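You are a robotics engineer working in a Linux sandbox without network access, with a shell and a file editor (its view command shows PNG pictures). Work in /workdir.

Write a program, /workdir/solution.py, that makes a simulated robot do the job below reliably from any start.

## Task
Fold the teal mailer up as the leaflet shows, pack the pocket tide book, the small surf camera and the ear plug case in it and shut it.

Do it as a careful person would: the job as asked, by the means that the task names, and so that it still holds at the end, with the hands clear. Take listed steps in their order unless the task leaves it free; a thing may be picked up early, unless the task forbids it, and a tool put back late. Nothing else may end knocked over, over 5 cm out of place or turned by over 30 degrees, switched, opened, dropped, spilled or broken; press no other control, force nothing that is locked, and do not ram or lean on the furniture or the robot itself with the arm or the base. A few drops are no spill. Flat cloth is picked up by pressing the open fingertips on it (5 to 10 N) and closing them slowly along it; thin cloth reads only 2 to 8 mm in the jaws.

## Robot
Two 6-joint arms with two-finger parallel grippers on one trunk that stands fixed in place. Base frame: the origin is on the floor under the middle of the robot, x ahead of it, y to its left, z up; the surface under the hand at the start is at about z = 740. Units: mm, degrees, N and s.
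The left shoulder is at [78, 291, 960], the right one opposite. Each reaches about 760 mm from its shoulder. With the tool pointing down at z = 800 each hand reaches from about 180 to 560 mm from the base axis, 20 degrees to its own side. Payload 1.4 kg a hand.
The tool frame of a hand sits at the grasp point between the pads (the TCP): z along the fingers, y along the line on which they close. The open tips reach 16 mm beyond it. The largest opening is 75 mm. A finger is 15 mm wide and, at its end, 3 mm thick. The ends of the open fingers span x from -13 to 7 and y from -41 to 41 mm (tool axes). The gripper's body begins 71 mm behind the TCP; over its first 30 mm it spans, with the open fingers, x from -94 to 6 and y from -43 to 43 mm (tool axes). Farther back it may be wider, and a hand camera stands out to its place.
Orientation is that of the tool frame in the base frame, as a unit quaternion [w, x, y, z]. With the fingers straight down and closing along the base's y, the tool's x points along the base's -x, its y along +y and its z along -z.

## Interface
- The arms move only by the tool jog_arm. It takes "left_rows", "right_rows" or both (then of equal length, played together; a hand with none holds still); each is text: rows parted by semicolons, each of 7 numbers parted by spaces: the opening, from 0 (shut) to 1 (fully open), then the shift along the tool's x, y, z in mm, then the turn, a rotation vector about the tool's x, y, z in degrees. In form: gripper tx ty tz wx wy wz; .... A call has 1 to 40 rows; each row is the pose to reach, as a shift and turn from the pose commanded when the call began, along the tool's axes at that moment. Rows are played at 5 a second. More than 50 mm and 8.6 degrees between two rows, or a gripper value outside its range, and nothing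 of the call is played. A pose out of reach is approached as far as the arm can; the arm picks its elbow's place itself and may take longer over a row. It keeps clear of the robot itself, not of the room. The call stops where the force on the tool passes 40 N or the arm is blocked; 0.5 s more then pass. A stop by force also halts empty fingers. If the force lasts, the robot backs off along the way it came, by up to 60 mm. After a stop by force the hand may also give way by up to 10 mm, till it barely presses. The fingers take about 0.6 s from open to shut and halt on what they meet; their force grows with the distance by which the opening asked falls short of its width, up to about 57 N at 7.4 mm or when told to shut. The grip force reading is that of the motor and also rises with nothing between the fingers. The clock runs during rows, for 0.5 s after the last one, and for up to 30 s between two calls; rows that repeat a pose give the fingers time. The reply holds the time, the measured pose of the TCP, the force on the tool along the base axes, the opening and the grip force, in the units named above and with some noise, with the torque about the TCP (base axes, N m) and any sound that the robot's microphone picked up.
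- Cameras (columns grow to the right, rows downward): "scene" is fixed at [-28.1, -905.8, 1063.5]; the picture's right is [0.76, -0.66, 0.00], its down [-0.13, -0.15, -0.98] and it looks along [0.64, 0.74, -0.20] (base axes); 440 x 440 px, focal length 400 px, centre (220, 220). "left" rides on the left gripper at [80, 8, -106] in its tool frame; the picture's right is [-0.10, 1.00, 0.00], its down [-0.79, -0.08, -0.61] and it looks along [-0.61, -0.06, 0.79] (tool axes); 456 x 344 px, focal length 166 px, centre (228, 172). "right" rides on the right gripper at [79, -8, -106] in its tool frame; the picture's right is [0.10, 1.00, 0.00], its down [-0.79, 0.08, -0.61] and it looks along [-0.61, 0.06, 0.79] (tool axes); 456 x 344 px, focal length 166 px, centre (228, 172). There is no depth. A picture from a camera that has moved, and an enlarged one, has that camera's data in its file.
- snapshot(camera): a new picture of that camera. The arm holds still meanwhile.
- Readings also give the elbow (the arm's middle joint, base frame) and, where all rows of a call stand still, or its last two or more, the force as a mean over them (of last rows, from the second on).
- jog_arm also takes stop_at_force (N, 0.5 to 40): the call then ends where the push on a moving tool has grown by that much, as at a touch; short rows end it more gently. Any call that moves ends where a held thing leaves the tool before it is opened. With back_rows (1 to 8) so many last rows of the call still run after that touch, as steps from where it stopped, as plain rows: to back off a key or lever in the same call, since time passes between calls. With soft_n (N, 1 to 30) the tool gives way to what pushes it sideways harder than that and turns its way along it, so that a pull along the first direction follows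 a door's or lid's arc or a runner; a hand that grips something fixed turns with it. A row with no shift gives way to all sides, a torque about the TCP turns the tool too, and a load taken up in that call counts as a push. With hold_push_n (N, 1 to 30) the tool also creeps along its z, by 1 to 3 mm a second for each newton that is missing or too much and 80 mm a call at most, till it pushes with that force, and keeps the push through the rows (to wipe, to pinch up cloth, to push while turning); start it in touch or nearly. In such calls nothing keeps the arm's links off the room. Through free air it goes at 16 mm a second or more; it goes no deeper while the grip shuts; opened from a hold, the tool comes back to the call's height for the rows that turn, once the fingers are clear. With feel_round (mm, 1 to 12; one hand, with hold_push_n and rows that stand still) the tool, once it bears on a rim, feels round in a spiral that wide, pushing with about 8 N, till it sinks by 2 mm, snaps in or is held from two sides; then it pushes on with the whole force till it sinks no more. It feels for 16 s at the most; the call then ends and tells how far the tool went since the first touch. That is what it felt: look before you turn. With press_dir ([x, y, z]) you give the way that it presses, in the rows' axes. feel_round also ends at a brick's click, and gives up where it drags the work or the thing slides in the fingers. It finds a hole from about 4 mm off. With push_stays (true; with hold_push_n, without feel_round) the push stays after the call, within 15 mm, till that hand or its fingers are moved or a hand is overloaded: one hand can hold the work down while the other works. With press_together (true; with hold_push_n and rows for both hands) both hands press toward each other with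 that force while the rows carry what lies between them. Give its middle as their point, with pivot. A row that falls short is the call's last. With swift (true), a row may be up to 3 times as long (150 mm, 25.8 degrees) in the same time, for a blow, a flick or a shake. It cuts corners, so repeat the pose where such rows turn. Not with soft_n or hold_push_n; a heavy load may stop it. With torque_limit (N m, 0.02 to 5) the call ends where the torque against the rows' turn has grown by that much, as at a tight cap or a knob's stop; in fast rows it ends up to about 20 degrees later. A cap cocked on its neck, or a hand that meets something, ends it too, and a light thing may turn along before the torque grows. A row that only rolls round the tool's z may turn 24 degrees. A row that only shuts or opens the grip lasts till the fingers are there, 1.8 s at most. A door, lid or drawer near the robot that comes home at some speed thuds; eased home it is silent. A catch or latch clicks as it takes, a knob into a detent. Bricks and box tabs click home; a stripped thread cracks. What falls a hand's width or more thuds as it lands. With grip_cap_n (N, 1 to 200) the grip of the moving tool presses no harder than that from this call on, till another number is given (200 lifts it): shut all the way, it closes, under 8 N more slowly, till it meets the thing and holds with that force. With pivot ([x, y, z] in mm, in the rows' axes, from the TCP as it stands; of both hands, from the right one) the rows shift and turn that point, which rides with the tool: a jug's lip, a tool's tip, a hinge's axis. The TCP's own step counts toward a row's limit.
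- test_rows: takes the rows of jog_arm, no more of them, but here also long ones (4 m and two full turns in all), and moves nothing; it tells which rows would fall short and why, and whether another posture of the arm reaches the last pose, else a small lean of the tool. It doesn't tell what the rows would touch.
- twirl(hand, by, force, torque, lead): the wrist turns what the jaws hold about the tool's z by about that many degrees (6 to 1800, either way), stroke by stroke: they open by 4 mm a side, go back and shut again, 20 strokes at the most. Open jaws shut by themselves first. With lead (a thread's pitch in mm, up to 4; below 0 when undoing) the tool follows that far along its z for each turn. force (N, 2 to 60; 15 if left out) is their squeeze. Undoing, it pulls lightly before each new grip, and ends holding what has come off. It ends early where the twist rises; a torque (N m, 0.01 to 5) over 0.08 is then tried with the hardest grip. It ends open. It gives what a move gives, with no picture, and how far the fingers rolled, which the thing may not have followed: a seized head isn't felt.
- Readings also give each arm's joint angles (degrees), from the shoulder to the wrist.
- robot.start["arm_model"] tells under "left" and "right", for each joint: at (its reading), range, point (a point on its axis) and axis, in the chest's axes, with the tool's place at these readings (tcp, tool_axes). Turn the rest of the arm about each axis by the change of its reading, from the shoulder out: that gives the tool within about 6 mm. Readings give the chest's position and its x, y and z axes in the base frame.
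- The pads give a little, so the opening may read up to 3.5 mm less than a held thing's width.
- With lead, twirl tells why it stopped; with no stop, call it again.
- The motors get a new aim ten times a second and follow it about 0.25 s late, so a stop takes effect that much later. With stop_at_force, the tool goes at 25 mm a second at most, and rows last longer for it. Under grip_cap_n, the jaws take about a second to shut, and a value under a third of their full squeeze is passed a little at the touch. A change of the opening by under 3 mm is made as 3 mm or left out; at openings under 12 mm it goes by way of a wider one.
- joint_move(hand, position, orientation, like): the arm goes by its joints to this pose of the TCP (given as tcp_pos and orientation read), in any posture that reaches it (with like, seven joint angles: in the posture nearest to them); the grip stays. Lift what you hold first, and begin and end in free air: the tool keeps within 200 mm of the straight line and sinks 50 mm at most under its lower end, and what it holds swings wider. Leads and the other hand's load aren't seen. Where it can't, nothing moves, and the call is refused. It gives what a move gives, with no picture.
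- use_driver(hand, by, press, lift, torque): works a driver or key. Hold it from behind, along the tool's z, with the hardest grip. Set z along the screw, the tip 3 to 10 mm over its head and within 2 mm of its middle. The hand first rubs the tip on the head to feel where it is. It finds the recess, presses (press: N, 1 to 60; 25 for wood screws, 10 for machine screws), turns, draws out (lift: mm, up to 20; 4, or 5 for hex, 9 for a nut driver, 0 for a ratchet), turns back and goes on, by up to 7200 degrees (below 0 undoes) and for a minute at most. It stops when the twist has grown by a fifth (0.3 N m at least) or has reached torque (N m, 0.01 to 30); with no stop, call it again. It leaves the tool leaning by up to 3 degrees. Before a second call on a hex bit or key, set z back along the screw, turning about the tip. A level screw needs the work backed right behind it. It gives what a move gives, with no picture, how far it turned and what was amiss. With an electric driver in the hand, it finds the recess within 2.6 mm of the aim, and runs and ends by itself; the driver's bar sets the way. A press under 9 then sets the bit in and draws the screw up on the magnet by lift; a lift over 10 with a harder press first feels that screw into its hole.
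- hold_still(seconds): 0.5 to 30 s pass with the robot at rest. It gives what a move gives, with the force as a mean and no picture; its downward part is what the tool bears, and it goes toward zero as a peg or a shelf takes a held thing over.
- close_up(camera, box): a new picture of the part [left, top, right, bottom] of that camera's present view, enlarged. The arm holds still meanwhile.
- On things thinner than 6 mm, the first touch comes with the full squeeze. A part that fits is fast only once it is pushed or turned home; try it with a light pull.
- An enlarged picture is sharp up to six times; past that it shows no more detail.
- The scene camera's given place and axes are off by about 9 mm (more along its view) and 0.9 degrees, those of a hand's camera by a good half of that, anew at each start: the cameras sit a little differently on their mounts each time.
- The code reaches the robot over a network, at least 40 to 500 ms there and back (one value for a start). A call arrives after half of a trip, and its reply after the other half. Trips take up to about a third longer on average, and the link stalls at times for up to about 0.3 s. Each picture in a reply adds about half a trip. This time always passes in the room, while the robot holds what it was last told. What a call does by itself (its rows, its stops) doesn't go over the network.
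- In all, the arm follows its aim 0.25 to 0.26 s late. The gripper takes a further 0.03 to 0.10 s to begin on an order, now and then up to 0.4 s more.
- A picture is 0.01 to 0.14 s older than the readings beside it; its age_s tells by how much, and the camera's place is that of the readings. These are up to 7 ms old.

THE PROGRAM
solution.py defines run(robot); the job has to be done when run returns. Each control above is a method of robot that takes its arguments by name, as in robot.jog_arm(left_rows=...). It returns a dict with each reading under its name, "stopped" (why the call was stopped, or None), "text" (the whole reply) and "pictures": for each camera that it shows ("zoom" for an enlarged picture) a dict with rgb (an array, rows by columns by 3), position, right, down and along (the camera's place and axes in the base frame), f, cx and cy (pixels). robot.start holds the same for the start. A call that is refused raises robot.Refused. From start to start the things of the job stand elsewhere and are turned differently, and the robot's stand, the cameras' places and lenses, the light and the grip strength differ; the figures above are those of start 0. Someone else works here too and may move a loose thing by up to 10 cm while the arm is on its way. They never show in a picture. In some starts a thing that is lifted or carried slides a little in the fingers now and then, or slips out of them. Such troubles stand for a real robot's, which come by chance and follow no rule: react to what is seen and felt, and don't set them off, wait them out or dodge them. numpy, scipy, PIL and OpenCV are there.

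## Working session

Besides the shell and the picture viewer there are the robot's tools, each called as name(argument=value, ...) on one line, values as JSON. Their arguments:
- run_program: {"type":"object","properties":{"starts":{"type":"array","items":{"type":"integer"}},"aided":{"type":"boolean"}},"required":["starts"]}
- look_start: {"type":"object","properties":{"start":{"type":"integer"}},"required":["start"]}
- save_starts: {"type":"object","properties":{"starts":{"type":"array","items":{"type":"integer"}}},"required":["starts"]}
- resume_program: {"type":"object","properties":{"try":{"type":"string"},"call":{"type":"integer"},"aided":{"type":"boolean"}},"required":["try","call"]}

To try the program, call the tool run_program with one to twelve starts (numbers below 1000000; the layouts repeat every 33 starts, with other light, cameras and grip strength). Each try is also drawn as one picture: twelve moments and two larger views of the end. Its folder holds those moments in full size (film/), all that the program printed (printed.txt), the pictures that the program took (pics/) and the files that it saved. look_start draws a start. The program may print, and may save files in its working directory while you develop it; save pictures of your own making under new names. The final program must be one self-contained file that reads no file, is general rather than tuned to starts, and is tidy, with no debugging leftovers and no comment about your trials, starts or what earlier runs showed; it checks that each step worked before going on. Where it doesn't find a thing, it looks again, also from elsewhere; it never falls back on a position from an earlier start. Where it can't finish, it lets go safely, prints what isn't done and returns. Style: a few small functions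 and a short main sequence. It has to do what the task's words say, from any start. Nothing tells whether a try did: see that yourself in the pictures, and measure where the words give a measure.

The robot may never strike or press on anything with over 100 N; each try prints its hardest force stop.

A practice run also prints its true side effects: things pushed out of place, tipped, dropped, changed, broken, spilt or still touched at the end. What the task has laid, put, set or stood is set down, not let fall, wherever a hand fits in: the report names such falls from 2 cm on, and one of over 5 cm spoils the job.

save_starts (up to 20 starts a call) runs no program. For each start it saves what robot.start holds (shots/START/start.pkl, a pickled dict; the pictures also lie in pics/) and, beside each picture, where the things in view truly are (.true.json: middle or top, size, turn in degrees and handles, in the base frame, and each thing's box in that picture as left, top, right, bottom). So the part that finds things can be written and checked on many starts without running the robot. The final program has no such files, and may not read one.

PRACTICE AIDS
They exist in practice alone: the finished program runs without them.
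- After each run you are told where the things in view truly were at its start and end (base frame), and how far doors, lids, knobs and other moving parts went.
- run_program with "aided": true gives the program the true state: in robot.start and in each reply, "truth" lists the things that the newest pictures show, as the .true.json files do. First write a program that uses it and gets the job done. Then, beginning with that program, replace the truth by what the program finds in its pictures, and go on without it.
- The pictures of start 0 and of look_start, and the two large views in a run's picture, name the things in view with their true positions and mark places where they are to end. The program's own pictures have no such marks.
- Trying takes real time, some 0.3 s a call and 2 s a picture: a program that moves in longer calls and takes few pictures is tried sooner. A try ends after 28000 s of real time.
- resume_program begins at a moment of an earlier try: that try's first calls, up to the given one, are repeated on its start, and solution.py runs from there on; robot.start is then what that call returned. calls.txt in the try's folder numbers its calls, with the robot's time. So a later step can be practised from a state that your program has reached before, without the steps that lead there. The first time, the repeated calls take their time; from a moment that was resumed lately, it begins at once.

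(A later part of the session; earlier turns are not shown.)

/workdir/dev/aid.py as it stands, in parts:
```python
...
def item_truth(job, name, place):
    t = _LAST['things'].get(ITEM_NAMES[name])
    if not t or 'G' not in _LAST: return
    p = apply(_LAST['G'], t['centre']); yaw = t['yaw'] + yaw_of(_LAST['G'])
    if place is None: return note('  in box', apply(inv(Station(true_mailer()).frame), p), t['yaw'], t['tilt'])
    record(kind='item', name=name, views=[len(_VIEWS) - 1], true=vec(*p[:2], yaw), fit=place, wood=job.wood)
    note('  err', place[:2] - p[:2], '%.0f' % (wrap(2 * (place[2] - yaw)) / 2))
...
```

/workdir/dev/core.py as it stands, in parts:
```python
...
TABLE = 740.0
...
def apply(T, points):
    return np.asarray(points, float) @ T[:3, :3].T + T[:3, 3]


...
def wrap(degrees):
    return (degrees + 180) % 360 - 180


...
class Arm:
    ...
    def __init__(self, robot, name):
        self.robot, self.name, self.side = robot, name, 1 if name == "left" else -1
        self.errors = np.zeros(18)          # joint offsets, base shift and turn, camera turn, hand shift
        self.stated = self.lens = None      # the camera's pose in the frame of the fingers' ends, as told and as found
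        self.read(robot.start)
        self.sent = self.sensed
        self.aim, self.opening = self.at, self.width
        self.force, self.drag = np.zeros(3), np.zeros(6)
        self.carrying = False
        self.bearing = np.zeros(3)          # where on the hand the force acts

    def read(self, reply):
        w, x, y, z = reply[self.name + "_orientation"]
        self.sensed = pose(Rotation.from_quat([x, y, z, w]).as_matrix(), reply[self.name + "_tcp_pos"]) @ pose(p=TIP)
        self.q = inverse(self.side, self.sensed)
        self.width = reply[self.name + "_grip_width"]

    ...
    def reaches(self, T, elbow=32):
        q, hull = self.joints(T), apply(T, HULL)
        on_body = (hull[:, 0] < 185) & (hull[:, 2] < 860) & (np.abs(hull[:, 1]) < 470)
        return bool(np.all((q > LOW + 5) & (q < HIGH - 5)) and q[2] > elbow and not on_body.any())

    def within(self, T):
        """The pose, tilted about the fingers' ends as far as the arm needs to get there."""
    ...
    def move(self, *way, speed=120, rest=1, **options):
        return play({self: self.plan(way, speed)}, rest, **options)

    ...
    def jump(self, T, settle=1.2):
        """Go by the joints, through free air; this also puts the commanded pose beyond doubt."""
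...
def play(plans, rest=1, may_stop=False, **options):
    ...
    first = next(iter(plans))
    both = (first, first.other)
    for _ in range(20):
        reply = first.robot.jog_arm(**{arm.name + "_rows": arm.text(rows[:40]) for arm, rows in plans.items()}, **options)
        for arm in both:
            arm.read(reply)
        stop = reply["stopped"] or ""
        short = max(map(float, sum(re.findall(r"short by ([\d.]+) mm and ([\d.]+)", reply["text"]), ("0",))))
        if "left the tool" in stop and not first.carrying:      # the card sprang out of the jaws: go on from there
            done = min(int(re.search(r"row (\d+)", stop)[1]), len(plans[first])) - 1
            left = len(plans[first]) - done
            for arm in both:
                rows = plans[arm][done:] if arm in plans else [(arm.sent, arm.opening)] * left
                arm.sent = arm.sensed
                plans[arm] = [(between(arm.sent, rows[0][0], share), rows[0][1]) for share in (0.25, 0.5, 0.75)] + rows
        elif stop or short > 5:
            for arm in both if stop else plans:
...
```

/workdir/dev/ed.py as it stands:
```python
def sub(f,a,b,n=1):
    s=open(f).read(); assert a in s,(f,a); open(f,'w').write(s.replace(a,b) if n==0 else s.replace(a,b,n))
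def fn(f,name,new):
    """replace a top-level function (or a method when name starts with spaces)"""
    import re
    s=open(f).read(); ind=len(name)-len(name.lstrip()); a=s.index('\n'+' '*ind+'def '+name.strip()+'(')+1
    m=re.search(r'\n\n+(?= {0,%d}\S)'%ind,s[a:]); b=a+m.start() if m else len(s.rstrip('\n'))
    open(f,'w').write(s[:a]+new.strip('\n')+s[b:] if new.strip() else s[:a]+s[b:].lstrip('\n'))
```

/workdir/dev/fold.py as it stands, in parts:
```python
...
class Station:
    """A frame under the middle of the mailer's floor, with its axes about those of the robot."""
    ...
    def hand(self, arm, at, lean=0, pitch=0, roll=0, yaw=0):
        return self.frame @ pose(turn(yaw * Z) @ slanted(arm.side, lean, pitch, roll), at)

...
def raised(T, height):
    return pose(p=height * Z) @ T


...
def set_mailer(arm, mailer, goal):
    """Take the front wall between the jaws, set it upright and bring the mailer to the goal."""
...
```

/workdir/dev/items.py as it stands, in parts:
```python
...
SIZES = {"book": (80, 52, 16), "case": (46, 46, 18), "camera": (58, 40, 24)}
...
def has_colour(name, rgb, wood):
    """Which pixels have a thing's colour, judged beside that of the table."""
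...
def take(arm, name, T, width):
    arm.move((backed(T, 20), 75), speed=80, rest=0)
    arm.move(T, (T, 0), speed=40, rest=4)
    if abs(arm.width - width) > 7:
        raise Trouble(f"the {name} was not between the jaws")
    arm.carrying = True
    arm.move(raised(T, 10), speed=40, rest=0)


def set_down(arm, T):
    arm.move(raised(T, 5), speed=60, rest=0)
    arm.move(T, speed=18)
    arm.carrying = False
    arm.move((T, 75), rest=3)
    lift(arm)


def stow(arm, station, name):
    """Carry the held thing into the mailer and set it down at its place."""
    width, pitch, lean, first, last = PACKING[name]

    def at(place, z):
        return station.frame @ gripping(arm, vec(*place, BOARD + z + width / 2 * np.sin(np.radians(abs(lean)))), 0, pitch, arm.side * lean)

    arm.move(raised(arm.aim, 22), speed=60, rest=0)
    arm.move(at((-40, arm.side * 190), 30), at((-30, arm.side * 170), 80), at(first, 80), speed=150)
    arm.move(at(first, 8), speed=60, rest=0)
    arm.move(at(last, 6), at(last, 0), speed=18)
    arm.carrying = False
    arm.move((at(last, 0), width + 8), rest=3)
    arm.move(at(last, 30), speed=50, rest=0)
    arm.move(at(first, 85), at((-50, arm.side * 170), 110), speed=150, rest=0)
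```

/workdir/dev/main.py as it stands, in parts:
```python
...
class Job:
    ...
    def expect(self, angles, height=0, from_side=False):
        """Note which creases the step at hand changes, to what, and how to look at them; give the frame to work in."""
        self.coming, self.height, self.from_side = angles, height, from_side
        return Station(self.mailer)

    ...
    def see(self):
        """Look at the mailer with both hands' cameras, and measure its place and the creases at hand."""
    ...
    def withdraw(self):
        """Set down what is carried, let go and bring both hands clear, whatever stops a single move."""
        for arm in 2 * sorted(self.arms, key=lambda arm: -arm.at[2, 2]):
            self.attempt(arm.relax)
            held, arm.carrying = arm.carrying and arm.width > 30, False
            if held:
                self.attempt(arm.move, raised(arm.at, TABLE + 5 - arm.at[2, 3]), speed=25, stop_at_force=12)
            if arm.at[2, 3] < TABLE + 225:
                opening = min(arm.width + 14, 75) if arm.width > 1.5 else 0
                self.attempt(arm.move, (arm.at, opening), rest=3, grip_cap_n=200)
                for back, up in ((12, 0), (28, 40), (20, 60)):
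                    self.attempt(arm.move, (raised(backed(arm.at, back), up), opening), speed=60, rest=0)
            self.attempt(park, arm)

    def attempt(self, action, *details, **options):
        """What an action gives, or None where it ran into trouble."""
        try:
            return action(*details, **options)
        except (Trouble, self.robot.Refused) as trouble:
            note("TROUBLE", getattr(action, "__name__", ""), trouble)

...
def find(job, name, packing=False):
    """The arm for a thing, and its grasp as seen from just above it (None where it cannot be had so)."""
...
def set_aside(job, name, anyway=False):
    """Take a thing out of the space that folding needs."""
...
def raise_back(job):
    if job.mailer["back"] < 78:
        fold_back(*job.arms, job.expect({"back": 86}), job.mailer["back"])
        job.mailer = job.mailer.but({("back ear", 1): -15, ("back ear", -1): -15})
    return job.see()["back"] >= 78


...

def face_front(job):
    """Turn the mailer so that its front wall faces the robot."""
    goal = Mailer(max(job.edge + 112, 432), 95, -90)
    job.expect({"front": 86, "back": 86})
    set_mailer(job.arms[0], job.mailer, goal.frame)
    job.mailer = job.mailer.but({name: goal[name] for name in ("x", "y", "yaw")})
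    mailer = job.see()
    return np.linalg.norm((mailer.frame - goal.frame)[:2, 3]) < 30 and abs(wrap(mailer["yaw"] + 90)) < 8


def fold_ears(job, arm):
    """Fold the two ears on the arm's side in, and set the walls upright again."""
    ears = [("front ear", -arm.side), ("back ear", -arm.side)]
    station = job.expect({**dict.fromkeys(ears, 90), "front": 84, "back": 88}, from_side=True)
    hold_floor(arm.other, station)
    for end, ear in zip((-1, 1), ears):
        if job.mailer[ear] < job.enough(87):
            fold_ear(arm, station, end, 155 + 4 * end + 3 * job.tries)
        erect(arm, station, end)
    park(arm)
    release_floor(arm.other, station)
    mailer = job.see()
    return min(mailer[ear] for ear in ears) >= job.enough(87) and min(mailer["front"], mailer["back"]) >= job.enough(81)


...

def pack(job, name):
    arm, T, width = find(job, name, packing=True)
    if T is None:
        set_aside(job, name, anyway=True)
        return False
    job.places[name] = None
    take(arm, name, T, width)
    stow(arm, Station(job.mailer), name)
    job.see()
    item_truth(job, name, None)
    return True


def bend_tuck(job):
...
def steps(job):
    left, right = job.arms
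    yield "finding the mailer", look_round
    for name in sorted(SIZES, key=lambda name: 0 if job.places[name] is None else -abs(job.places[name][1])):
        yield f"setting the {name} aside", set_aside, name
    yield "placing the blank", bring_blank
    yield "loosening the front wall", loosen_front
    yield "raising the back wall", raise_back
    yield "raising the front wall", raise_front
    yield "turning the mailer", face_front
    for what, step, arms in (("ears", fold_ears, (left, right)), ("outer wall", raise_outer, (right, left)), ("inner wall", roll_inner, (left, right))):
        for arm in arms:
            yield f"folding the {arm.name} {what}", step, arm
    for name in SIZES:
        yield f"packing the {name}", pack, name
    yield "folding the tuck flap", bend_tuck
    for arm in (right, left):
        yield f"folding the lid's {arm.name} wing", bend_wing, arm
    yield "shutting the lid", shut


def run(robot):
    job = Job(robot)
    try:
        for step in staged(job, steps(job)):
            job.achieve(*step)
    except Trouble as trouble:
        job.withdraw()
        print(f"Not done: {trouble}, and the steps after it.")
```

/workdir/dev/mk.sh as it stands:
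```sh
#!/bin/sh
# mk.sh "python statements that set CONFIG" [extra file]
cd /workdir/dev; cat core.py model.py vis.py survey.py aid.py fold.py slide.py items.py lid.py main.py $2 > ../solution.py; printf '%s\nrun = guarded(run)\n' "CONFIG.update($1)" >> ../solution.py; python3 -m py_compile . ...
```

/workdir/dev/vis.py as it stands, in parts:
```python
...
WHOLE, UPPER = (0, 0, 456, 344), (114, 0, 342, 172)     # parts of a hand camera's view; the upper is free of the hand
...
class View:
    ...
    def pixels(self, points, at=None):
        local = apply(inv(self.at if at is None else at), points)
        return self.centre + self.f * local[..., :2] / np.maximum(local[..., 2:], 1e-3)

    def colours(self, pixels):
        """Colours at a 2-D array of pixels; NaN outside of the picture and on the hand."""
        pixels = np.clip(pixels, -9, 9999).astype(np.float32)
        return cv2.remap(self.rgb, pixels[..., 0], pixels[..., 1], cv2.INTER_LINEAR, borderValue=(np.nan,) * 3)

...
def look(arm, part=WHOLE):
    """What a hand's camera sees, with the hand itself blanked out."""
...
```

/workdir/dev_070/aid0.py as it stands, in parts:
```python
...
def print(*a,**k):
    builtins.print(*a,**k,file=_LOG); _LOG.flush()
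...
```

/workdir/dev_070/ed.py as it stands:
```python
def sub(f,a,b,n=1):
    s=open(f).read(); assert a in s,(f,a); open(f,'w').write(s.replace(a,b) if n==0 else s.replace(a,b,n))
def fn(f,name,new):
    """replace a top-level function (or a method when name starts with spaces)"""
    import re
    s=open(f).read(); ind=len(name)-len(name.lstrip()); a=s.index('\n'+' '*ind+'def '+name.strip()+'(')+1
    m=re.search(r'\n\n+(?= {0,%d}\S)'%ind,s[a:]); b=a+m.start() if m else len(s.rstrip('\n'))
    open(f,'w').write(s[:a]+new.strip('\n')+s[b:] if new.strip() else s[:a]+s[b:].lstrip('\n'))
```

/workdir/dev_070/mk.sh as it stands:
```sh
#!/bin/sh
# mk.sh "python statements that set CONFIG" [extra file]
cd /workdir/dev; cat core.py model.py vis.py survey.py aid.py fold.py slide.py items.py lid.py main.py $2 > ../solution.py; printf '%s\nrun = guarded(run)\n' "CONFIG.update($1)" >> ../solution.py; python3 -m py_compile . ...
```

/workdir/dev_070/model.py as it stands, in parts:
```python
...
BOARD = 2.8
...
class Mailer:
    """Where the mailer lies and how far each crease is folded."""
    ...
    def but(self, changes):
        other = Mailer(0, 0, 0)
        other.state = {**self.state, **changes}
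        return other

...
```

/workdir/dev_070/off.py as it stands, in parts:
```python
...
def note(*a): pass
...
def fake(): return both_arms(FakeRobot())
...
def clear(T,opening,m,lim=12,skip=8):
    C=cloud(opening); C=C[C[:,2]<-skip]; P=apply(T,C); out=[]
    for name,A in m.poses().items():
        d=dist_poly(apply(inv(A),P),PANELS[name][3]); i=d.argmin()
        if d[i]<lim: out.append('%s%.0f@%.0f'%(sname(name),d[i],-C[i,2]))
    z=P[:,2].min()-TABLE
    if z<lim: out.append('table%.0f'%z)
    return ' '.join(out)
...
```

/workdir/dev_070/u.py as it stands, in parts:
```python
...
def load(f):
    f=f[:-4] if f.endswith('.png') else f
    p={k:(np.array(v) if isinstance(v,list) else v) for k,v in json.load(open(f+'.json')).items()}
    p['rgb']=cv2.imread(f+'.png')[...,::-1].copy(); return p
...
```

```bash
cd /workdir/dev; cat edges.json | cut -c1-700; echo; cat slide.py
```

```text
{"0": [311.5832245041757, -1.1981487289938944], "1": [227.55536451741426, -0.02965978351563074], "2": [212.98772428029872, 0.35294998774013464], "3": [258.3674594599653, -0.7354673143159055], "4": [160.9836367713142, -2.2554028972606797], "5": [NaN, NaN], "6": [NaN, NaN], "7": [207.399250904313, -6.847726316580042], "8": [235.0046461459027, 3.998572527311627], "9": [NaN, NaN], "10": [260.8741771867877, 0.6404299187291748], "11": [NaN, NaN], "12": [174.61115820259639, -3.244982655236034], "13": [255.02973795959358, 2.468706806989695], "14": [222.16067421824303, -2.0482594289870755], "15": [239.55971508336893, -2.2458588715151624], "16": [327.35453868607004, -0.12420963916892923], "17": [NaN, 

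# ---------------------------------------------------------------- sliding the flat blank

# pairs of opposite inner corners, each with its way out, and the sense of turning that the pair drives best
NOTCHES = [((136, -56), (1, -1), (-136, 56), (-1, 1), 1), ((136, 56), (1, 1), (-136, -56), (-1, -1), -1),
           ((78, 218), (1, 0.4), (-136, -56), (-1, -1), -1), ((-78, 218), (-1, 0.4), (136, -56), (1, -1), 1)]


def upright(arm, point):
    """The most upright pose in which the fingers' ends reach a point, if possible with a well bent elbow, or None."""
    away = np.degrees(np.arctan2(point[1] - 300 * arm.side, point[0] - 60))
    for elbow, pitch in [(55, pitch) for pitch in sorted(range(-20, 31, 2), key=abs)] + [(45, 32), (45, 36), (36, 40)]:
        T = pose(turn(0.7 * away * Z) @ slanted(arm.side, 0, pitch), point)
        if arm.reaches(T, elbow) and arm.reaches(raised(T, 45)):
            return T


def squeezing(arms, place, corners, edge, gap=5):
    """Both hands' poses in two opposite corners of the blank, if they can be there."""
    poses = [upright(arm, apply(on_table(*place), (*(corner + gap * vec(*out)), 1.5))) for arm, (corner, out) in zip(arms, corners)]
    if poses[0] is None or poses[1] is None or min(T[0, 3] for T in poses) < edge + 15:
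        return None
    apart = poses[0][:3, 3] - poses[1][:3, 3]
    return poses if apart[1] > 0.3 * abs(apart[0]) else None


def room(place):
    """How far the flat blank stays from the robot's axis."""
    return np.linalg.norm(apply(on_table(*place), RIM)[:, :2], axis=1).min()


def stroke(arms, start, goal, edge):
    """The pair of corners and the blank's places with which it gets nearest to the goal in one go."""
    best = (0, None, None)
    change = vec(goal[0] - start[0], goal[1] - start[1], wrap(goal[2] - start[2]))
    for a, a_out, b, b_out, sense in NOTCHES:
        most = 180 if sense * change[2] > 0 else 50
        for corners in (((a, a_out), (b, b_out)), ((b, b_out), (a, a_out))):
            if squeezing(arms, start, corners, edge, 13) is None:
                continue
            places = [start]
            for part in (change * (1, 1, 0), np.clip(change[2], -most, most) * Z):
                count = int(np.linalg.norm(part * (1, 1, 2.5)) / 12) + 1
                for _ in range(count):
                    place = places[-1] + part / count
                    if squeezing(arms, place, corners, edge) is None or room(place) < min(room(start), 112):
                        break
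                    places.append(place)
            gain = np.linalg.norm((places[-1] - start) * (1, 1, 2.5))
            if gain > best[0] + 10:
                best = (gain, corners, places)
    return best[1:]


def slide(arms, corners, places, edge):
    """Cage the blank between two fingertips in its corners and take it along."""
    for arm, T in zip(arms, squeezing(arms, places[0], corners, edge, 13)):
        touch(arm, T, -3 * Z, above=45)
    rows = {arm: [] for arm in arms}
    for index, place in enumerate(places[:1] + places[1:]):
        poses = squeezing(arms, place, corners, edge)
        for arm, T, other in zip(arms, poses, poses[::-1]):
            drag = 2 * unit(T[:3, 3] - arm.aim[:3, 3] + 1e-3 * X) * (1, 1, 0)
            rows[arm] += arm.plan([(T, 0, drag + unit(other[:3, 3] - T[:3, 3]) - 3 * Z)], 55 if index else 30)
        count = max(len(part) for part in rows.values())
        rows = {arm: part + part[-1:] * (count - len(part)) for arm, part in rows.items()}
    play(rows, rest=2)
    away = squeezing(arms, places[-1], corners, edge - 20, 13) or poses
    play({arm: arm.plan([raised(T, 3)], 40) + arm.plan([raised(T, 45)], 100) for arm, T in zip(arms, away)})
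```

```bash
cd /workdir/dev; python3 - <<'E'
from ed import *
sub('core.py','        self.carrying = False\n','        self.taken_at = None                # where the thing in the jaws was picked up\n')
sub('core.py','and not first.carrying:','and first.taken_at is None:')
sub('items.py','    arm.carrying = True\n','    arm.taken_at = T\n')
sub('items.py','    arm.carrying = False\n','    arm.taken_at = None\n',0)
sub('items.py','def stow(','''def put_back(arm):
    arm.move(raised(arm.at, TABLE + 100 - arm.at[2, 3]), raised(arm.taken_at, 80), speed=80)
    set_down(arm, arm.taken_at)


def lies_in(name, arm, station, wood):
    """Look down into the mailer; tell whether a thing's colour shows there."""
    length, width, height = SIZES[name]
    arm.jump(station.hand(arm, (-60, arm.side * 20, 215), 0, 10, 60), 0.5)
    arm.move((station.hand(arm, (-15, -arm.side * 22, 165), 0, 0, 90), 0), rest=5)
    view = look(arm, UPPER)
    arm.move(station.hand(arm, (-70, arm.side * 20, 215), 0, 10, 60), rest=0)
    inside = np.stack(np.meshgrid(range(-46, 47, 2), range(-76, 77, 2), [BOARD + height]), -1)[:, :, 0]
    share = 4 * has_colour(name, view.colours(view.pixels(apply(station.frame, inside))), wood).sum() / (length * width)
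    note('  share', name, *['%.2f' % (4 * has_colour(n, view.colours(view.pixels(apply(station.frame, inside))), wood).sum() / (SIZES[n][0] * SIZES[n][1])) for n in SIZES], 'v%d' % view.n)
    return share > 0.35


def stow(''')
sub('main.py','''            held, arm.carrying = arm.carrying and arm.width > 30, False
            if held:
                self.attempt(arm.move, raised(arm.at, TABLE + 5 - arm.at[2, 3]), speed=25, stop_at_force=12)
''','''            if arm.taken_at is not None and arm.width > 30:
                self.attempt(put_back, arm)
            arm.taken_at = None
''')
sub('main.py','''        except (Trouble, self.robot.Refused) as trouble:
            note("TROUBLE", getattr(action, "__name__", ""), trouble)''','''        except Exception as trouble:
            note("TROUBLE", getattr(action, "__name__", ""), trouble if isinstance(trouble, (Trouble, self.robot.Refused)) else __import__("traceback").format_exc()[-600:])''')
fn('main.py','face_front','''def face_front(job):
    """See to it that the mailer stands in its working place, with its front wall toward the robot."""
    goal = Mailer(max(job.edge + 112, 432), 95, -90)

    def in_place():
        ahead, aside = (job.mailer.frame - goal.frame)[:2, 3]
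        return -20 < ahead < 45 and abs(aside) < 30 and abs(wrap(job.mailer["yaw"] + 90)) < 7

    if not in_place():
        job.expect({})
        set_mailer(job.arms[0], job.mailer, goal.frame)
        job.mailer = job.mailer.but({name: goal[name] for name in ("x", "y", "yaw")})
        job.see()
    return in_place()


def facing(job, step, *details):
    return face_front(job) and step(job, *details)
''')
fn('main.py','pack','''def pack(job, name):
    if not (job.tries and lies_in(name, job.arms[0], Station(job.mailer), job.wood)):
        arm, T, width = find(job, name, packing=True)
        if T is None:
            set_aside(job, name, anyway=True)
            return False
        job.places[name] = None
        take(arm, name, T, width)
        stow(arm, Station(job.mailer), name)
    found = lies_in(name, job.arms[0], Station(job.see()), job.wood)
    for each in SIZES if name == "camera" else (): item_truth(job, each, None)
    return found
''')
s=open('main.py').read()
a=s.index('    yield "turning the mailer"'); b=s.index('def run(')
s=s[:a]+'''    yield "turning the mailer", face_front
    for what, step, arms in (("ears", fold_ears, (left, right)), ("outer wall", raise_outer, (right, left)), ("inner wall", roll_inner, (left, right))):
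        for arm in arms:
            yield f"folding the {arm.name} {what}", facing, step, arm
    for name in SIZES:
        yield f"packing the {name}", facing, pack, name
    yield "folding the tuck flap", facing, bend_tuck
    for arm in (right, left):
        yield f"folding the lid's {arm.name} wing", facing, bend_wing, arm
    yield "shutting the lid", shut


'''+s[b:]
open('main.py','w').write(s)
exec(open('off.py').read())
L,R=fake()
m=Mailer(470,85,-90).but({'front':90,'back':90,**{(n,s):90 for n in ('front ear','back ear','outer','top','inner') for s in (1,-1)}})
for mx in (430,470,510):
    st=Station(m.but({'x':mx})); arm=L
    for T in (st.hand(arm, (-60, arm.side * 20, 215), 0, 10, 60),st.hand(arm, (-15, -arm.side * 22, 165), 0, 0, 90)):
        print(mx,arm.reaches(T),clear(arm.within(T),75,m.but({'x':mx}),30))
E
grep -n "carrying" *.py | grep -v "^e[0-9]\|^p[0-9]"; ./mk.sh ""; python3 -c "
import json;e=json.load(open('edges.json'));print({k:round(v[0]) for k,v in e.items() if v[0]==v[0]})"
```

```text
430 True 
430 True li27@11 tu18@64
470 True 
470 False li27@11 tu18@64
510 True 
510 False li30@11 tu26@56
{'0': 312, '1': 228, '2': 213, '3': 258, '4': 161, '7': 207, '8': 235, '10': 261, '12': 175, '13': 255, '14': 222, '15': 240, '16': 327, '18': 218, '19': 270, '20': 226, '22': 332, '26': 145, '27': 229, '30': 220, '31': 187, '32': 227}
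```

```bash
cd /workdir/dev; python3 - <<'E'
from ed import *
sub('items.py','(-15, -arm.side * 22, 165), 0, 0, 90)','(-10, -arm.side * 22, 150), 0, 8, 90)')
E
./mk.sh ""
```

```text
(no output)
```

run_program(starts=[33,49,55,52,43,38], aided=true)

```text
start 33: the program ran to its end; ended at 2014 s after 1108 calls; force stops 0; side effects: none; picture: runs/092_start33/film.png
truly, at the start (base frame, mm): teal mailer middle [510.0, -36.0, 741.0], turned 142.0 degrees; pocket tide book middle [487.0, 432.0, 748.0], turned -22.0 degrees; teal mailer inside top [507.0, -39.0, 743.0], turned 142.0 degrees; small surf camera middle [601.0, -335.0, 752.0], turned -12.0 degrees; ear plug case middle [439.0, 225.0, 749.0], turned 54.0 degrees; teal mailer right lid wing middle [324.0, -106.0, 741.0], turned to 0.0 degrees (shut 90.0, open 0.0); teal mailer lid middle [405.0, -170.0, 741.0], turned to -0.0 degrees (shut 90.0, open 0.0); teal mailer right back ear middle [370.0, -34.0, 741.0], turned to 0.0 degrees (shut 90.0, open 0.0); teal mailer tuck flap middle [356.0, -233.0, 741.0], turned to -0.0 degrees (shut 90.0, open 0.0); teal mailer back wall middle [457.0, -104.0, 741.0], turned to -0.0 degrees (shut 90.0, open 0.0); teal mailer right inner wall middle [359.0, 82.0, 741.0], turned to 0.0 degrees (shut 90.0, open 0.0); teal mailer right outer wall middle [413.0, 39.0, 741.0], turned to -0.0 degrees (shut 90.0, open 0.0); teal mailer right wall top middle [386.0, 61.0, 741.0], turned to -0.0 degrees (shut 90.0, open 0.0); teal mailer left lid wing middle [486.0, -233.0, 741.0], turned to 0.0 degrees (shut 90.0, open 0.0); teal mailer right front ear middle [474.0, 99.0, 741.0], turned to -0.0 degrees (shut 90.0, open 0.0); teal mailer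 left back ear middle [546.0, -171.0, 741.0], turned to 0.0 degrees (shut 90.0, open 0.0)
truly, at the end (base frame, mm): teal mailer middle [397.0, 95.0, 741.0], turned -97.0 degrees; teal mailer inside top [401.0, 94.0, 743.0], turned -97.0 degrees; small surf camera middle [394.0, -128.0, 752.0], turned -171.0 degrees; teal mailer left wall top middle [408.0, 182.0, 805.0], turned to 85.5 degrees (shut 90.0, open 0.0); teal mailer left front ear middle [378.0, 185.0, 772.0], turned to 89.5 degrees (shut 90.0, open 0.0); teal mailer left outer wall middle [408.0, 185.0, 773.0], turned to 89.6 degrees (shut 90.0, open 0.0); teal mailer left inner wall middle [408.0, 178.0, 774.0], turned to 93.8 degrees (shut 90.0, open 0.0); teal mailer left back ear middle [437.0, 178.0, 771.0], turned to 89.5 degrees (shut 90.0, open 0.0); teal mailer front wall middle [343.0, 101.0, 773.0], turned to 89.3 degrees (shut 90.0, open 0.0); teal mailer tuck flap middle [346.0, 101.0, 772.0], turned to 88.4 degrees (shut 90.0, open 0.0); teal mailer lid middle [398.0, 94.0, 802.0], turned to 91.4 degrees (shut 90.0, open 0.0); teal mailer back wall middle [450.0, 88.0, 773.0], turned to 91.1 degrees (shut 90.0, open 0.0); teal mailer right wall top middle [386.0, 8.0, 805.0], turned to 75.8 degrees (shut 90.0, open 0.0); teal mailer right lid wing middle [389.0, 16.0, 779.0], turned to 90.8 degrees (shut 90.0, open 0.0); teal mailer right front ear middle [356.0, 11.0, 772.0], turned to 89.5 degrees (shut 90.0, open 0.0); teal mailer right inner wall middle [387.0, 11.0, 775.0], turned to 103.4 degrees (shut 90.0, open 0.0)
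truly, parts that move: teal mailer right lid wing turns from 90 (shut) to 0 (open) degrees: 0 at the start, -0.8 to 153.3 on the way, 90.8 at the end; teal mailer lid turns from 90 (shut) to 0 (open) degrees: -0 at the start, -4.5 to 91.5 on the way, 91.4 at the end; teal mailer right back ear turns from 90 (shut) to 0 (open) degrees: 0 at the start, -33.8 to 151.3 on the way, 89.5 at the end; teal mailer tuck flap turns from 90 (shut) to 0 (open) degrees: -0 at the start, -1.5 to 150.6 on the way, 88.4 at the end; teal mailer back wall turns from 90 (shut) to 0 (open) degrees: -0 at the start, -0.1 to 148.4 on the way, 91.1 at the end; teal mailer right inner wall turns from 90 (shut) to 0 (open) degrees: 0 at the start, -0.1 to 130 on the way, 103.4 at the end; teal mailer right outer wall turns from 90 (shut) to 0 (open) degrees: -0 at the start, -0 to 90.5 on the way, 89.7 at the end; teal mailer right wall top turns from 90 (shut) to 0 (open) degrees: -0 at the start, -0 to 80 on the way, 75.8 at the end

start 49: the program ran to its end; ended at 2092 s after 1105 calls; force stops 0; side effects: lost camera on the floor; picture: runs/092_start49/film.png
truly, at the start (base frame, mm): teal mailer middle [479.0, 114.0, 741.0], turned -151.0 degrees; pocket tide book middle [622.0, 322.0, 748.0], turned 131.0 degrees; teal mailer inside top [481.0, 111.0, 743.0], turned -151.0 degrees; small surf camera middle [451.0, -395.0, 752.0], turned -149.0 degrees; ear plug case middle [510.0, 353.0, 749.0], turned -17.0 degrees; teal mailer right inner wall middle [311.0, 22.0, 741.0], turned to -0.0 degrees (shut 90.0, open 0.0); teal mailer right front ear middle [341.0, 135.0, 741.0], turned to -0.0 degrees (shut 90.0, open 0.0); teal mailer right wall top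 middle [341.0, 39.0, 741.0], turned to -0.0 degrees (shut 90.0, open 0.0); teal mailer right back ear middle [422.0, -13.0, 741.0], turned to 0.0 degrees (shut 90.0, open 0.0); teal mailer front wall middle [438.0, 189.0, 741.0], turned to 0.0 degrees (shut 90.0, open 0.0); teal mailer right outer wall middle [372.0, 55.0, 741.0], turned to -0.0 degrees (shut 90.0, open 0.0); teal mailer right lid wing middle [470.0, -84.0, 741.0], turned to 0.0 degrees (shut 90.0, open 0.0); teal mailer left front ear middle [536.0, 241.0, 741.0], turned to -0.0 degrees (shut 90.0, open 0.0); teal mailer back wall middle [520.0, 39.0, 741.0], turned to -0.0 degrees (shut 90.0, open 0.0); teal mailer lid middle [560.0, -35.0, 741.0], turned to -0.0 degrees (shut 90.0, open 0.0); teal mailer left outer wall middle [587.0, 173.0, 741.0], turned to -0.0 degrees (shut 90.0, open 0.0)
truly, at the end (base frame, mm): teal mailer middle [483.0, 31.0, 741.0], turned -89.0 degrees; teal mailer inside top [487.0, 31.0, 743.0], turned -89.0 degrees; small surf camera middle [376.0, -559.0, 12.0], turned -89.0 degrees; ear plug case middle [507.0, 79.0, 752.0], turned -64.0 degrees; teal mailer left lid wing middle [477.0, 111.0, 816.0], turned to 88.3 degrees (shut 90.0, open 0.0); teal mailer left wall top middle [480.0, 119.0, 805.0], turned to 87.7 degrees (shut 90.0, open 0.0); teal mailer left front ear middle [451.0, 118.0, 771.0], turned to 89.5 degrees (shut 90.0, open 0.0); teal mailer left outer wall middle [480.0, 122.0, 773.0], turned to 89.6 degrees (shut 90.0, open 0.0); teal mailer left inner wall middle [480.0, 115.0, 774.0], turned to 91.6 degrees (shut 90.0, open 0.0); teal mailer tuck flap middle [425.0, 30.0, 851.0], turned to 65.1 degrees (shut 90.0, open 0.0); teal mailer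 left back ear middle [510.0, 119.0, 771.0], turned to 89.5 degrees (shut 90.0, open 0.0); teal mailer lid middle [492.0, 31.0, 835.0], turned to 53.7 degrees (shut 90.0, open 0.0); teal mailer front wall middle [429.0, 30.0, 773.0], turned to 90.9 degrees (shut 90.0, open 0.0); teal mailer right lid wing middle [481.0, -48.0, 816.0], turned to 90.7 degrees (shut 90.0, open 0.0); teal mailer right wall top middle [485.0, -57.0, 805.0], turned to 89.5 degrees (shut 90.0, open 0.0); teal mailer right front ear middle [455.0, -57.0, 771.0], turned to 89.5 degrees (shut 90.0, open 0.0)
truly, parts that move: teal mailer right inner wall turns from 90 (shut) to 0 (open) degrees: -0 at the start, -0.1 to 107.1 on the way, 89.8 at the end; teal mailer right front ear turns from 90 (shut) to 0 (open) degrees: -0 at the start, -14.7 to 154 on the way, 89.5 at the end; teal mailer right wall top turns from 90 (shut) to 0 (open) degrees: -0 at the start, -0 to 99.6 on the way, 89.5 at the end; teal mailer right back ear turns from 90 (shut) to 0 (open) degrees: 0 at the start, -30.8 to 153.1 on the way, 89.5 at the end; teal mailer front wall turns from 90 (shut) to 0 (open) degrees: 0 at the start, 0 to 142.4 on the way, 90.9 at the end; teal mailer right outer wall turns from 90 (shut) to 0 (open) degrees: -0 at the start, -0 to 90.4 on the way, 89.6 at the end; teal mailer right lid wing turns from 90 (shut) to 0 (open) degrees: 0 at the start, 0 to 152.5 on the way, 90.7 at the end; teal mailer left front ear turns from 90 (shut) to 0 (open) degrees: -0 at the start, -14.7 to 159.4 on the way, 89.5 at the end
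Not done: shutting the lid, and the steps after it.

start 55: the program ran to its end; ended at 1360 s after 815 calls; force stops 3, the hardest at 42 N; side effects: none; picture: runs/092_start55/film.png
truly, at the start (base frame, mm): teal mailer middle [420.0, 56.0, 741.0], turned -75.0 degrees; pocket tide book middle [670.0, 356.0, 748.0], turned 61.0 degrees; teal mailer inside top [424.0, 57.0, 743.0], turned -75.0 degrees; small surf camera middle [629.0, -203.0, 752.0], turned -35.0 degrees; ear plug case middle [448.0, 497.0, 749.0], turned 91.0 degrees; teal mailer right front ear middle [367.0, -73.0, 741.0], turned to -0.0 degrees (shut 90.0, open 0.0); teal mailer left inner wall middle [371.0, 241.0, 741.0], turned to 0.0 degrees (shut 90.0, open 0.0); teal mailer left wall top middle [380.0, 208.0, 741.0], turned to 0.0 degrees (shut 90.0, open 0.0); teal mailer front wall middle [338.0, 34.0, 741.0], turned to -0.0 degrees (shut 90.0, open 0.0); teal mailer left front ear middle [310.0, 142.0, 741.0], turned to -0.0 degrees (shut 90.0, open 0.0); teal mailer left outer wall middle [389.0, 175.0, 741.0], turned to -0.0 degrees (shut 90.0, open 0.0); teal mailer right outer wall middle [451.0, -62.0, 741.0], turned to -0.0 degrees (shut 90.0, open 0.0); teal mailer right wall top middle [460.0, -96.0, 741.0], turned to 0.0 degrees (shut 90.0, open 0.0); teal mailer right inner wall middle [469.0, -129.0, 741.0], turned to 0.0 degrees (shut 90.0, open 0.0); teal mailer left back ear middle [473.0, 185.0, 741.0], turned to 0.0 degrees (shut 90.0, open 0.0); teal mailer right back ear middle [530.0, -30.0, 741.0], turned to 0.0 degrees (shut 90.0, open 0.0)
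truly, at the end (base frame, mm): teal mailer middle [471.0, 147.0, 812.0], turned -77.0 degrees; pocket tide book middle [498.0, 563.0, 748.0], turned -2.0 degrees; teal mailer inside top [471.0, 148.0, 808.0], turned -77.0 degrees; small surf camera middle [415.0, -336.0, 752.0], turned 90.0 degrees; ear plug case middle [405.0, 561.0, 749.0], turned 64.0 degrees; teal mailer left outer wall middle [480.0, 243.0, 802.0], turned to 89.6 degrees (shut 90.0, open 0.0); teal mailer left inner wall middle [483.0, 236.0, 802.0], turned to 96.4 degrees (shut 90.0, open 0.0); teal mailer front wall middle [517.0, 158.0, 853.0], turned to 91.2 degrees (shut 90.0, open 0.0); teal mailer left lid wing middle [541.0, 269.0, 743.0], turned to 0.8 degrees (shut 90.0, open 0.0); teal mailer right front ear middle [527.0, 70.0, 830.0], turned to 88.0 degrees (shut 90.0, open 0.0); teal mailer lid middle [563.0, 169.0, 742.0], turned to 17.7 degrees (shut 90.0, open 0.0); teal mailer right back ear middle [509.0, 65.0, 774.0], turned to 86.6 degrees (shut 90.0, open 0.0)
truly, parts that move: teal mailer right front ear turns from 90 (shut) to 0 (open) degrees: -0 at the start, -9.2 to 149 on the way, 88 at the end; teal mailer left inner wall turns from 90 (shut) to 0 (open) degrees: 0 at the start, 0 to 112.7 on the way, 96.4 at the end; teal mailer left wall top turns from 90 (shut) to 0 (open) degrees: 0 at the start, 0 to 95.2 on the way, 82.9 at the end; teal mailer front wall turns from 90 (shut) to 0 (open) degrees: -0 at the start, -0 to 140.9 on the way, 91.2 at the end; teal mailer left front ear turns from 90 (shut) to 0 (open) degrees: -0 at the start, -9.2 to 154.4 on the way, 89.5 at the end; teal mailer left outer wall turns from 90 (shut) to 0 (open) degrees: -0 at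 the start, -0 to 90.4 on the way, 89.6 at the end; teal mailer right outer wall turns from 90 (shut) to 0 (open) degrees: -0 at the start, -0 to 90.7 on the way, 37.9 at the end; teal mailer right wall top turns from 90 (shut) to 0 (open) degrees: 0 at the start, -7.2 to 12.5 on the way, -1.4 at the end
Not done: folding the right inner wall, and the steps after it.

start 52: the program ran to its end; ended at 1715 s after 923 calls; force stops 0; side effects: none; picture: runs/092_start52/film.png
truly, at the start (base frame, mm): teal mailer middle [509.0, -10.0, 741.0], turned 52.0 degrees; pocket tide book middle [493.0, 333.0, 748.0], turned 130.0 degrees; teal mailer inside top [506.0, -7.0, 743.0], turned 52.0 degrees; small surf camera middle [524.0, -267.0, 752.0], turned -146.0 degrees; ear plug case middle [368.0, 343.0, 749.0], turned -94.0 degrees; teal mailer tuck flap middle [313.0, 145.0, 741.0], turned to -0.0 degrees (shut 90.0, open 0.0); teal mailer right lid wing middle [440.0, 176.0, 741.0], turned to 0.0 degrees (shut 90.0, open 0.0); teal mailer lid middle [376.0, 96.0, 741.0], turned to -0.0 degrees (shut 90.0, open 0.0); teal mailer right back ear middle [512.0, 130.0, 741.0], turned to 0.0 degrees (shut 90.0, open 0.0); teal mailer left lid wing middle [312.0, 15.0, 741.0], turned to 0.0 degrees (shut 90.0, open 0.0); teal mailer back wall middle [442.0, 44.0, 741.0], turned to -0.0 degrees (shut 90.0, open 0.0); teal mailer left back ear middle [374.0, -45.0, 741.0], turned to 0.0 degrees (shut 90.0, open 0.0); teal mailer right outer wall middle [585.0, 87.0, 741.0], turned to -0.0 degrees (shut 90.0, open 0.0); teal mailer right wall top middle [606.0, 114.0, 741.0], turned to 0.0 degrees (shut 90.0, open 0.0); teal mailer left inner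 wall middle [390.0, -160.0, 741.0], turned to 0.0 degrees (shut 90.0, open 0.0); teal mailer right inner wall middle [628.0, 141.0, 741.0], turned to 0.0 degrees (shut 90.0, open 0.0)
truly, at the end (base frame, mm): teal mailer middle [438.0, 103.0, 741.0], turned -91.0 degrees; teal mailer inside top [442.0, 103.0, 743.0], turned -91.0 degrees; small surf camera middle [361.0, -326.0, 752.0], turned -89.0 degrees; teal mailer left wall top middle [439.0, 191.0, 805.0], turned to 80.8 degrees (shut 90.0, open 0.0); teal mailer left front ear middle [408.0, 191.0, 772.0], turned to 89.5 degrees (shut 90.0, open 0.0); teal mailer left outer wall middle [439.0, 194.0, 773.0], turned to 89.6 degrees (shut 90.0, open 0.0); teal mailer left inner wall middle [439.0, 187.0, 775.0], turned to 98.4 degrees (shut 90.0, open 0.0); teal mailer left back ear middle [469.0, 191.0, 771.0], turned to 89.5 degrees (shut 90.0, open 0.0); teal mailer front wall middle [384.0, 104.0, 773.0], turned to 89.3 degrees (shut 90.0, open 0.0); teal mailer tuck flap middle [387.0, 104.0, 774.0], turned to 89.4 degrees (shut 90.0, open 0.0); teal mailer lid middle [438.0, 103.0, 803.0], turned to 90.2 degrees (shut 90.0, open 0.0); teal mailer back wall middle [491.0, 103.0, 773.0], turned to 91.0 degrees (shut 90.0, open 0.0); teal mailer right wall top middle [437.0, 16.0, 805.0], turned to 89.4 degrees (shut 90.0, open 0.0); teal mailer right lid wing middle [438.0, 28.0, 781.0], turned to 100.2 degrees (shut 90.0, open 0.0); teal mailer right front ear middle [407.0, 16.0, 772.0], turned to 89.5 degrees (shut 90.0, open 0.0)
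truly, parts that move: teal mailer tuck flap turns from 90 (shut) to 0 (open) degrees: -0 at the start, -0.1 to 147.2 on the way, 89.4 at the end; teal mailer right lid wing turns from 90 (shut) to 0 (open) degrees: 0 at the start, -0.1 to 168 on the way, 100.2 at the end; teal mailer lid turns from 90 (shut) to 0 (open) degrees: -0 at the start, -5.7 to 91.5 on the way, 90.2 at the end; teal mailer right back ear turns from 90 (shut) to 0 (open) degrees: 0 at the start, -37.4 to 158.9 on the way, 89.5 at the end; teal mailer left lid wing turns from 90 (shut) to 0 (open) degrees: 0 at the start, 0 to 162.9 on the way, 95.2 at the end; teal mailer back wall turns from 90 (shut) to 0 (open) degrees: -0 at the start, -0.1 to 149.2 on the way, 91 at the end; teal mailer left back ear turns from 90 (shut) to 0 (open) degrees: 0 at the start, -37.4 to 146.4 on the way, 89.5 at the end; teal mailer right outer wall turns from 90 (shut) to 0 (open) degrees: -0 at the start, -0 to 90.4 on the way, 89.6 at the end

start 43: the program ran to its end; ended at 959 s after 504 calls; force stops 1, the hardest at 40 N; side effects: none; picture: runs/092_start43/film.png
truly, at the start (base frame, mm): teal mailer middle [455.0, 133.0, 741.0], turned -82.0 degrees; pocket tide book middle [445.0, 435.0, 748.0], turned 107.0 degrees; teal mailer inside top [459.0, 133.0, 743.0], turned -82.0 degrees; small surf camera middle [388.0, -269.0, 752.0], turned -25.0 degrees; ear plug case middle [537.0, 351.0, 749.0], turned -85.0 degrees; teal mailer left front ear middle [356.0, 231.0, 741.0], turned to -0.0 degrees (shut 90.0, open 0.0); teal mailer left inner wall middle [428.0, 322.0, 741.0], turned to 0.0 degrees (shut 90.0, open 0.0); teal mailer left wall top middle [433.0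, 288.0, 741.0], turned to 0.0 degrees (shut 90.0, open 0.0); teal mailer right front ear middle [387.0, 11.0, 741.0], turned to -0.0 degrees (shut 90.0, open 0.0); teal mailer left outer wall middle [438.0, 254.0, 741.0], turned to -0.0 degrees (shut 90.0, open 0.0); teal mailer front wall middle [370.0, 121.0, 741.0], turned to 0.0 degrees (shut 90.0, open 0.0); teal mailer right wall top middle [476.0, -23.0, 741.0], turned to 0.0 degrees (shut 90.0, open 0.0); teal mailer right inner wall middle [481.0, -57.0, 741.0], turned to 0.0 degrees (shut 90.0, open 0.0); teal mailer right outer wall middle [472.0, 11.0, 741.0], turned to -0.0 degrees (shut 90.0, open 0.0); teal mailer left back ear middle [523.0, 254.0, 741.0], turned to 0.0 degrees (shut 90.0, open 0.0); teal mailer back wall middle [539.0, 144.0, 741.0], turned to -0.0 degrees (shut 90.0, open 0.0)
truly, at the end (base frame, mm): teal mailer middle [478.0, 140.0, 742.0], turned 108.0 degrees; pocket tide book middle [347.0, 563.0, 748.0], turned 1.0 degrees; teal mailer inside top [474.0, 139.0, 743.0], turned 108.0 degrees; small surf camera middle [370.0, -328.0, 752.0], turned 91.0 degrees; ear plug case middle [443.0, 568.0, 749.0], turned -44.0 degrees; teal mailer right inner wall middle [419.0, 322.0, 751.0], turned to 0.3 degrees (shut 90.0, open 0.0); teal mailer right wall top middle [430.0, 290.0, 748.0], turned to -0.5 degrees (shut 90.0, open 0.0); teal mailer right back ear middle [364.0, 220.0, 742.0], turned to 0.1 degrees (shut 90.0, open 0.0); teal mailer right lid wing middle [285.0, 186.0, 742.0], turned to 0.1 degrees (shut 90.0, open 0.0); teal mailer right outer wall middle [441.0, 257.0, 744.0], turned to 5.2 degrees (shut 90.0, open 0.0); teal mailer right front ear middle [524.0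, 272.0, 742.0], turned to 0.3 degrees (shut 90.0, open 0.0); teal mailer back wall middle [397.0, 114.0, 741.0], turned to 0.0 degrees (shut 90.0, open 0.0); teal mailer lid middle [317.0, 88.0, 742.0], turned to 0.0 degrees (shut 90.0, open 0.0); teal mailer tuck flap middle [240.0, 64.0, 742.0], turned to 0.1 degrees (shut 90.0, open 0.0); teal mailer front wall middle [559.0, 166.0, 742.0], turned to 0.0 degrees (shut 90.0, open 0.0); teal mailer left lid wing middle [348.0, -10.0, 742.0], turned to 0.7 degrees (shut 90.0, open 0.0)
truly, parts that move: teal mailer left front ear turns from 90 (shut) to 0 (open) degrees: -0 at the start, -0 to 0.9 on the way, 0.6 at the end; teal mailer left inner wall turns from 90 (shut) to 0 (open) degrees: 0 at the start, 0 to 0.2 on the way, 0.1 at the end; teal mailer left wall top turns from 90 (shut) to 0 (open) degrees: 0 at the start, 0 to 0.9 on the way, 0.5 at the end; teal mailer right front ear turns from 90 (shut) to 0 (open) degrees: -0 at the start, -0 to 0.8 on the way, 0.3 at the end; teal mailer left outer wall turns from 90 (shut) to 0 (open) degrees: -0 at the start, -0.1 to 0.2 on the way, 0 at the end; teal mailer front wall turns from 90 (shut) to 0 (open) degrees: 0 at the start, 0 to 0.1 on the way, 0 at the end; teal mailer right wall top turns from 90 (shut) to 0 (open) degrees: 0 at the start, -1.9 to 5.4 on the way, -0.5 at the end; teal mailer right inner wall turns from 90 (shut) to 0 (open) degrees: 0 at the start, -1.5 to 5 on the way, 0.3 at the end
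Not done: raising the back wall, and the steps after it.

start 38: the program ran to its end; ended at 1886 s after 1082 calls; force stops 1, the hardest at 40 N; side effects: none; picture: runs/092_start38/film.png
truly, at the start (base frame, mm): teal mailer middle [333.0, 43.0, 741.0], turned 44.0 degrees; pocket tide book middle [524.0, 318.0, 748.0], turned -80.0 degrees; teal mailer inside top [330.0, 46.0, 743.0], turned 44.0 degrees; small surf camera middle [343.0, -202.0, 752.0], turned -120.0 degrees; ear plug case middle [499.0, 466.0, 749.0], turned -45.0 degrees; teal mailer left outer wall middle [245.0, -42.0, 741.0], turned to -0.0 degrees (shut 90.0, open 0.0); teal mailer left wall top middle [220.0, -66.0, 741.0], turned to 0.0 degrees (shut 90.0, open 0.0); teal mailer right lid wing middle [289.0, 237.0, 741.0], turned to 0.0 degrees (shut 90.0, open 0.0); teal mailer right back ear middle [355.0, 181.0, 741.0], turned to 0.0 degrees (shut 90.0, open 0.0); teal mailer left front ear middle [312.0, -95.0, 741.0], turned to -0.0 degrees (shut 90.0, open 0.0); teal mailer left back ear middle [195.0, 26.0, 741.0], turned to 0.0 degrees (shut 90.0, open 0.0); teal mailer left inner wall middle [196.0, -90.0, 741.0], turned to 0.0 degrees (shut 90.0, open 0.0); teal mailer front wall middle [393.0, -18.0, 741.0], turned to 0.0 degrees (shut 90.0, open 0.0); teal mailer back wall middle [274.0, 105.0, 741.0], turned to -0.0 degrees (shut 90.0, open 0.0); teal mailer right wall top middle [446.0, 153.0, 741.0], turned to 0.0 degrees (shut 90.0, open 0.0); teal mailer right outer wall middle [421.0, 129.0, 741.0], turned to -0.0 degrees (shut 90.0, open 0.0)
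truly, at the end (base frame, mm): teal mailer middle [517.0, 86.0, 741.0], turned -87.0 degrees; pocket tide book middle [519.0, 41.0, 751.0], turned 3.0 degrees; teal mailer inside top [521.0, 86.0, 743.0], turned -87.0 degrees; small surf camera middle [476.0, -27.0, 760.0], turned 177.0 degrees; ear plug case middle [542.0, 121.0, 752.0], turned -104.0 degrees; teal mailer left lid wing middle [510.0, 164.0, 816.0], turned to 93.4 degrees (shut 90.0, open 0.0); teal mailer left wall top middle [513.0, 174.0, 805.0], turned to 82.2 degrees (shut 90.0, open 0.0); teal mailer tuck flap middle [461.0, 83.0, 850.0], turned to 66.2 degrees (shut 90.0, open 0.0); teal mailer left outer wall middle [513.0, 177.0, 773.0], turned to 89.6 degrees (shut 90.0, open 0.0); teal mailer left inner wall middle [513.0, 170.0, 774.0], turned to 97.1 degrees (shut 90.0, open 0.0); teal mailer front wall middle [464.0, 84.0, 773.0], turned to 90.9 degrees (shut 90.0, open 0.0); teal mailer lid middle [527.0, 87.0, 835.0], turned to 53.6 degrees (shut 90.0, open 0.0); leaflet middle [663.0, -302.0, 873.0], turned -109.0 degrees
truly, parts that move: teal mailer left outer wall turns from 90 (shut) to 0 (open) degrees: -0 at the start, -0 to 90.5 on the way, 89.6 at the end; teal mailer left wall top turns from 90 (shut) to 0 (open) degrees: 0 at the start, -0.3 to 98.8 on the way, 82.2 at the end; teal mailer right lid wing turns from 90 (shut) to 0 (open) degrees: 0 at the start, -0.8 to 162.9 on the way, 95.3 at the end; teal mailer right back ear turns from 90 (shut) to 0 (open) degrees: 0 at the start, -51.8 to 160.9 on the way, 89.5 at the end; teal mailer left front ear turns from 90 (shut) to 0 (open) degrees: -0 at the start, -12.5 to 155.2 on the way, 89.5 at the end; teal mailer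 left back ear turns from 90 (shut) to 0 (open) degrees: 0 at the start, -51.8 to 158 on the way, 89.5 at the end; teal mailer left inner wall turns from 90 (shut) to 0 (open) degrees: 0 at the start, -0.3 to 111.3 on the way, 97.1 at the end; teal mailer front wall turns from 90 (shut) to 0 (open) degrees: 0 at the start, 0 to 142.5 on the way, 90.9 at the end
Not done: shutting the lid, and the steps after it.
```

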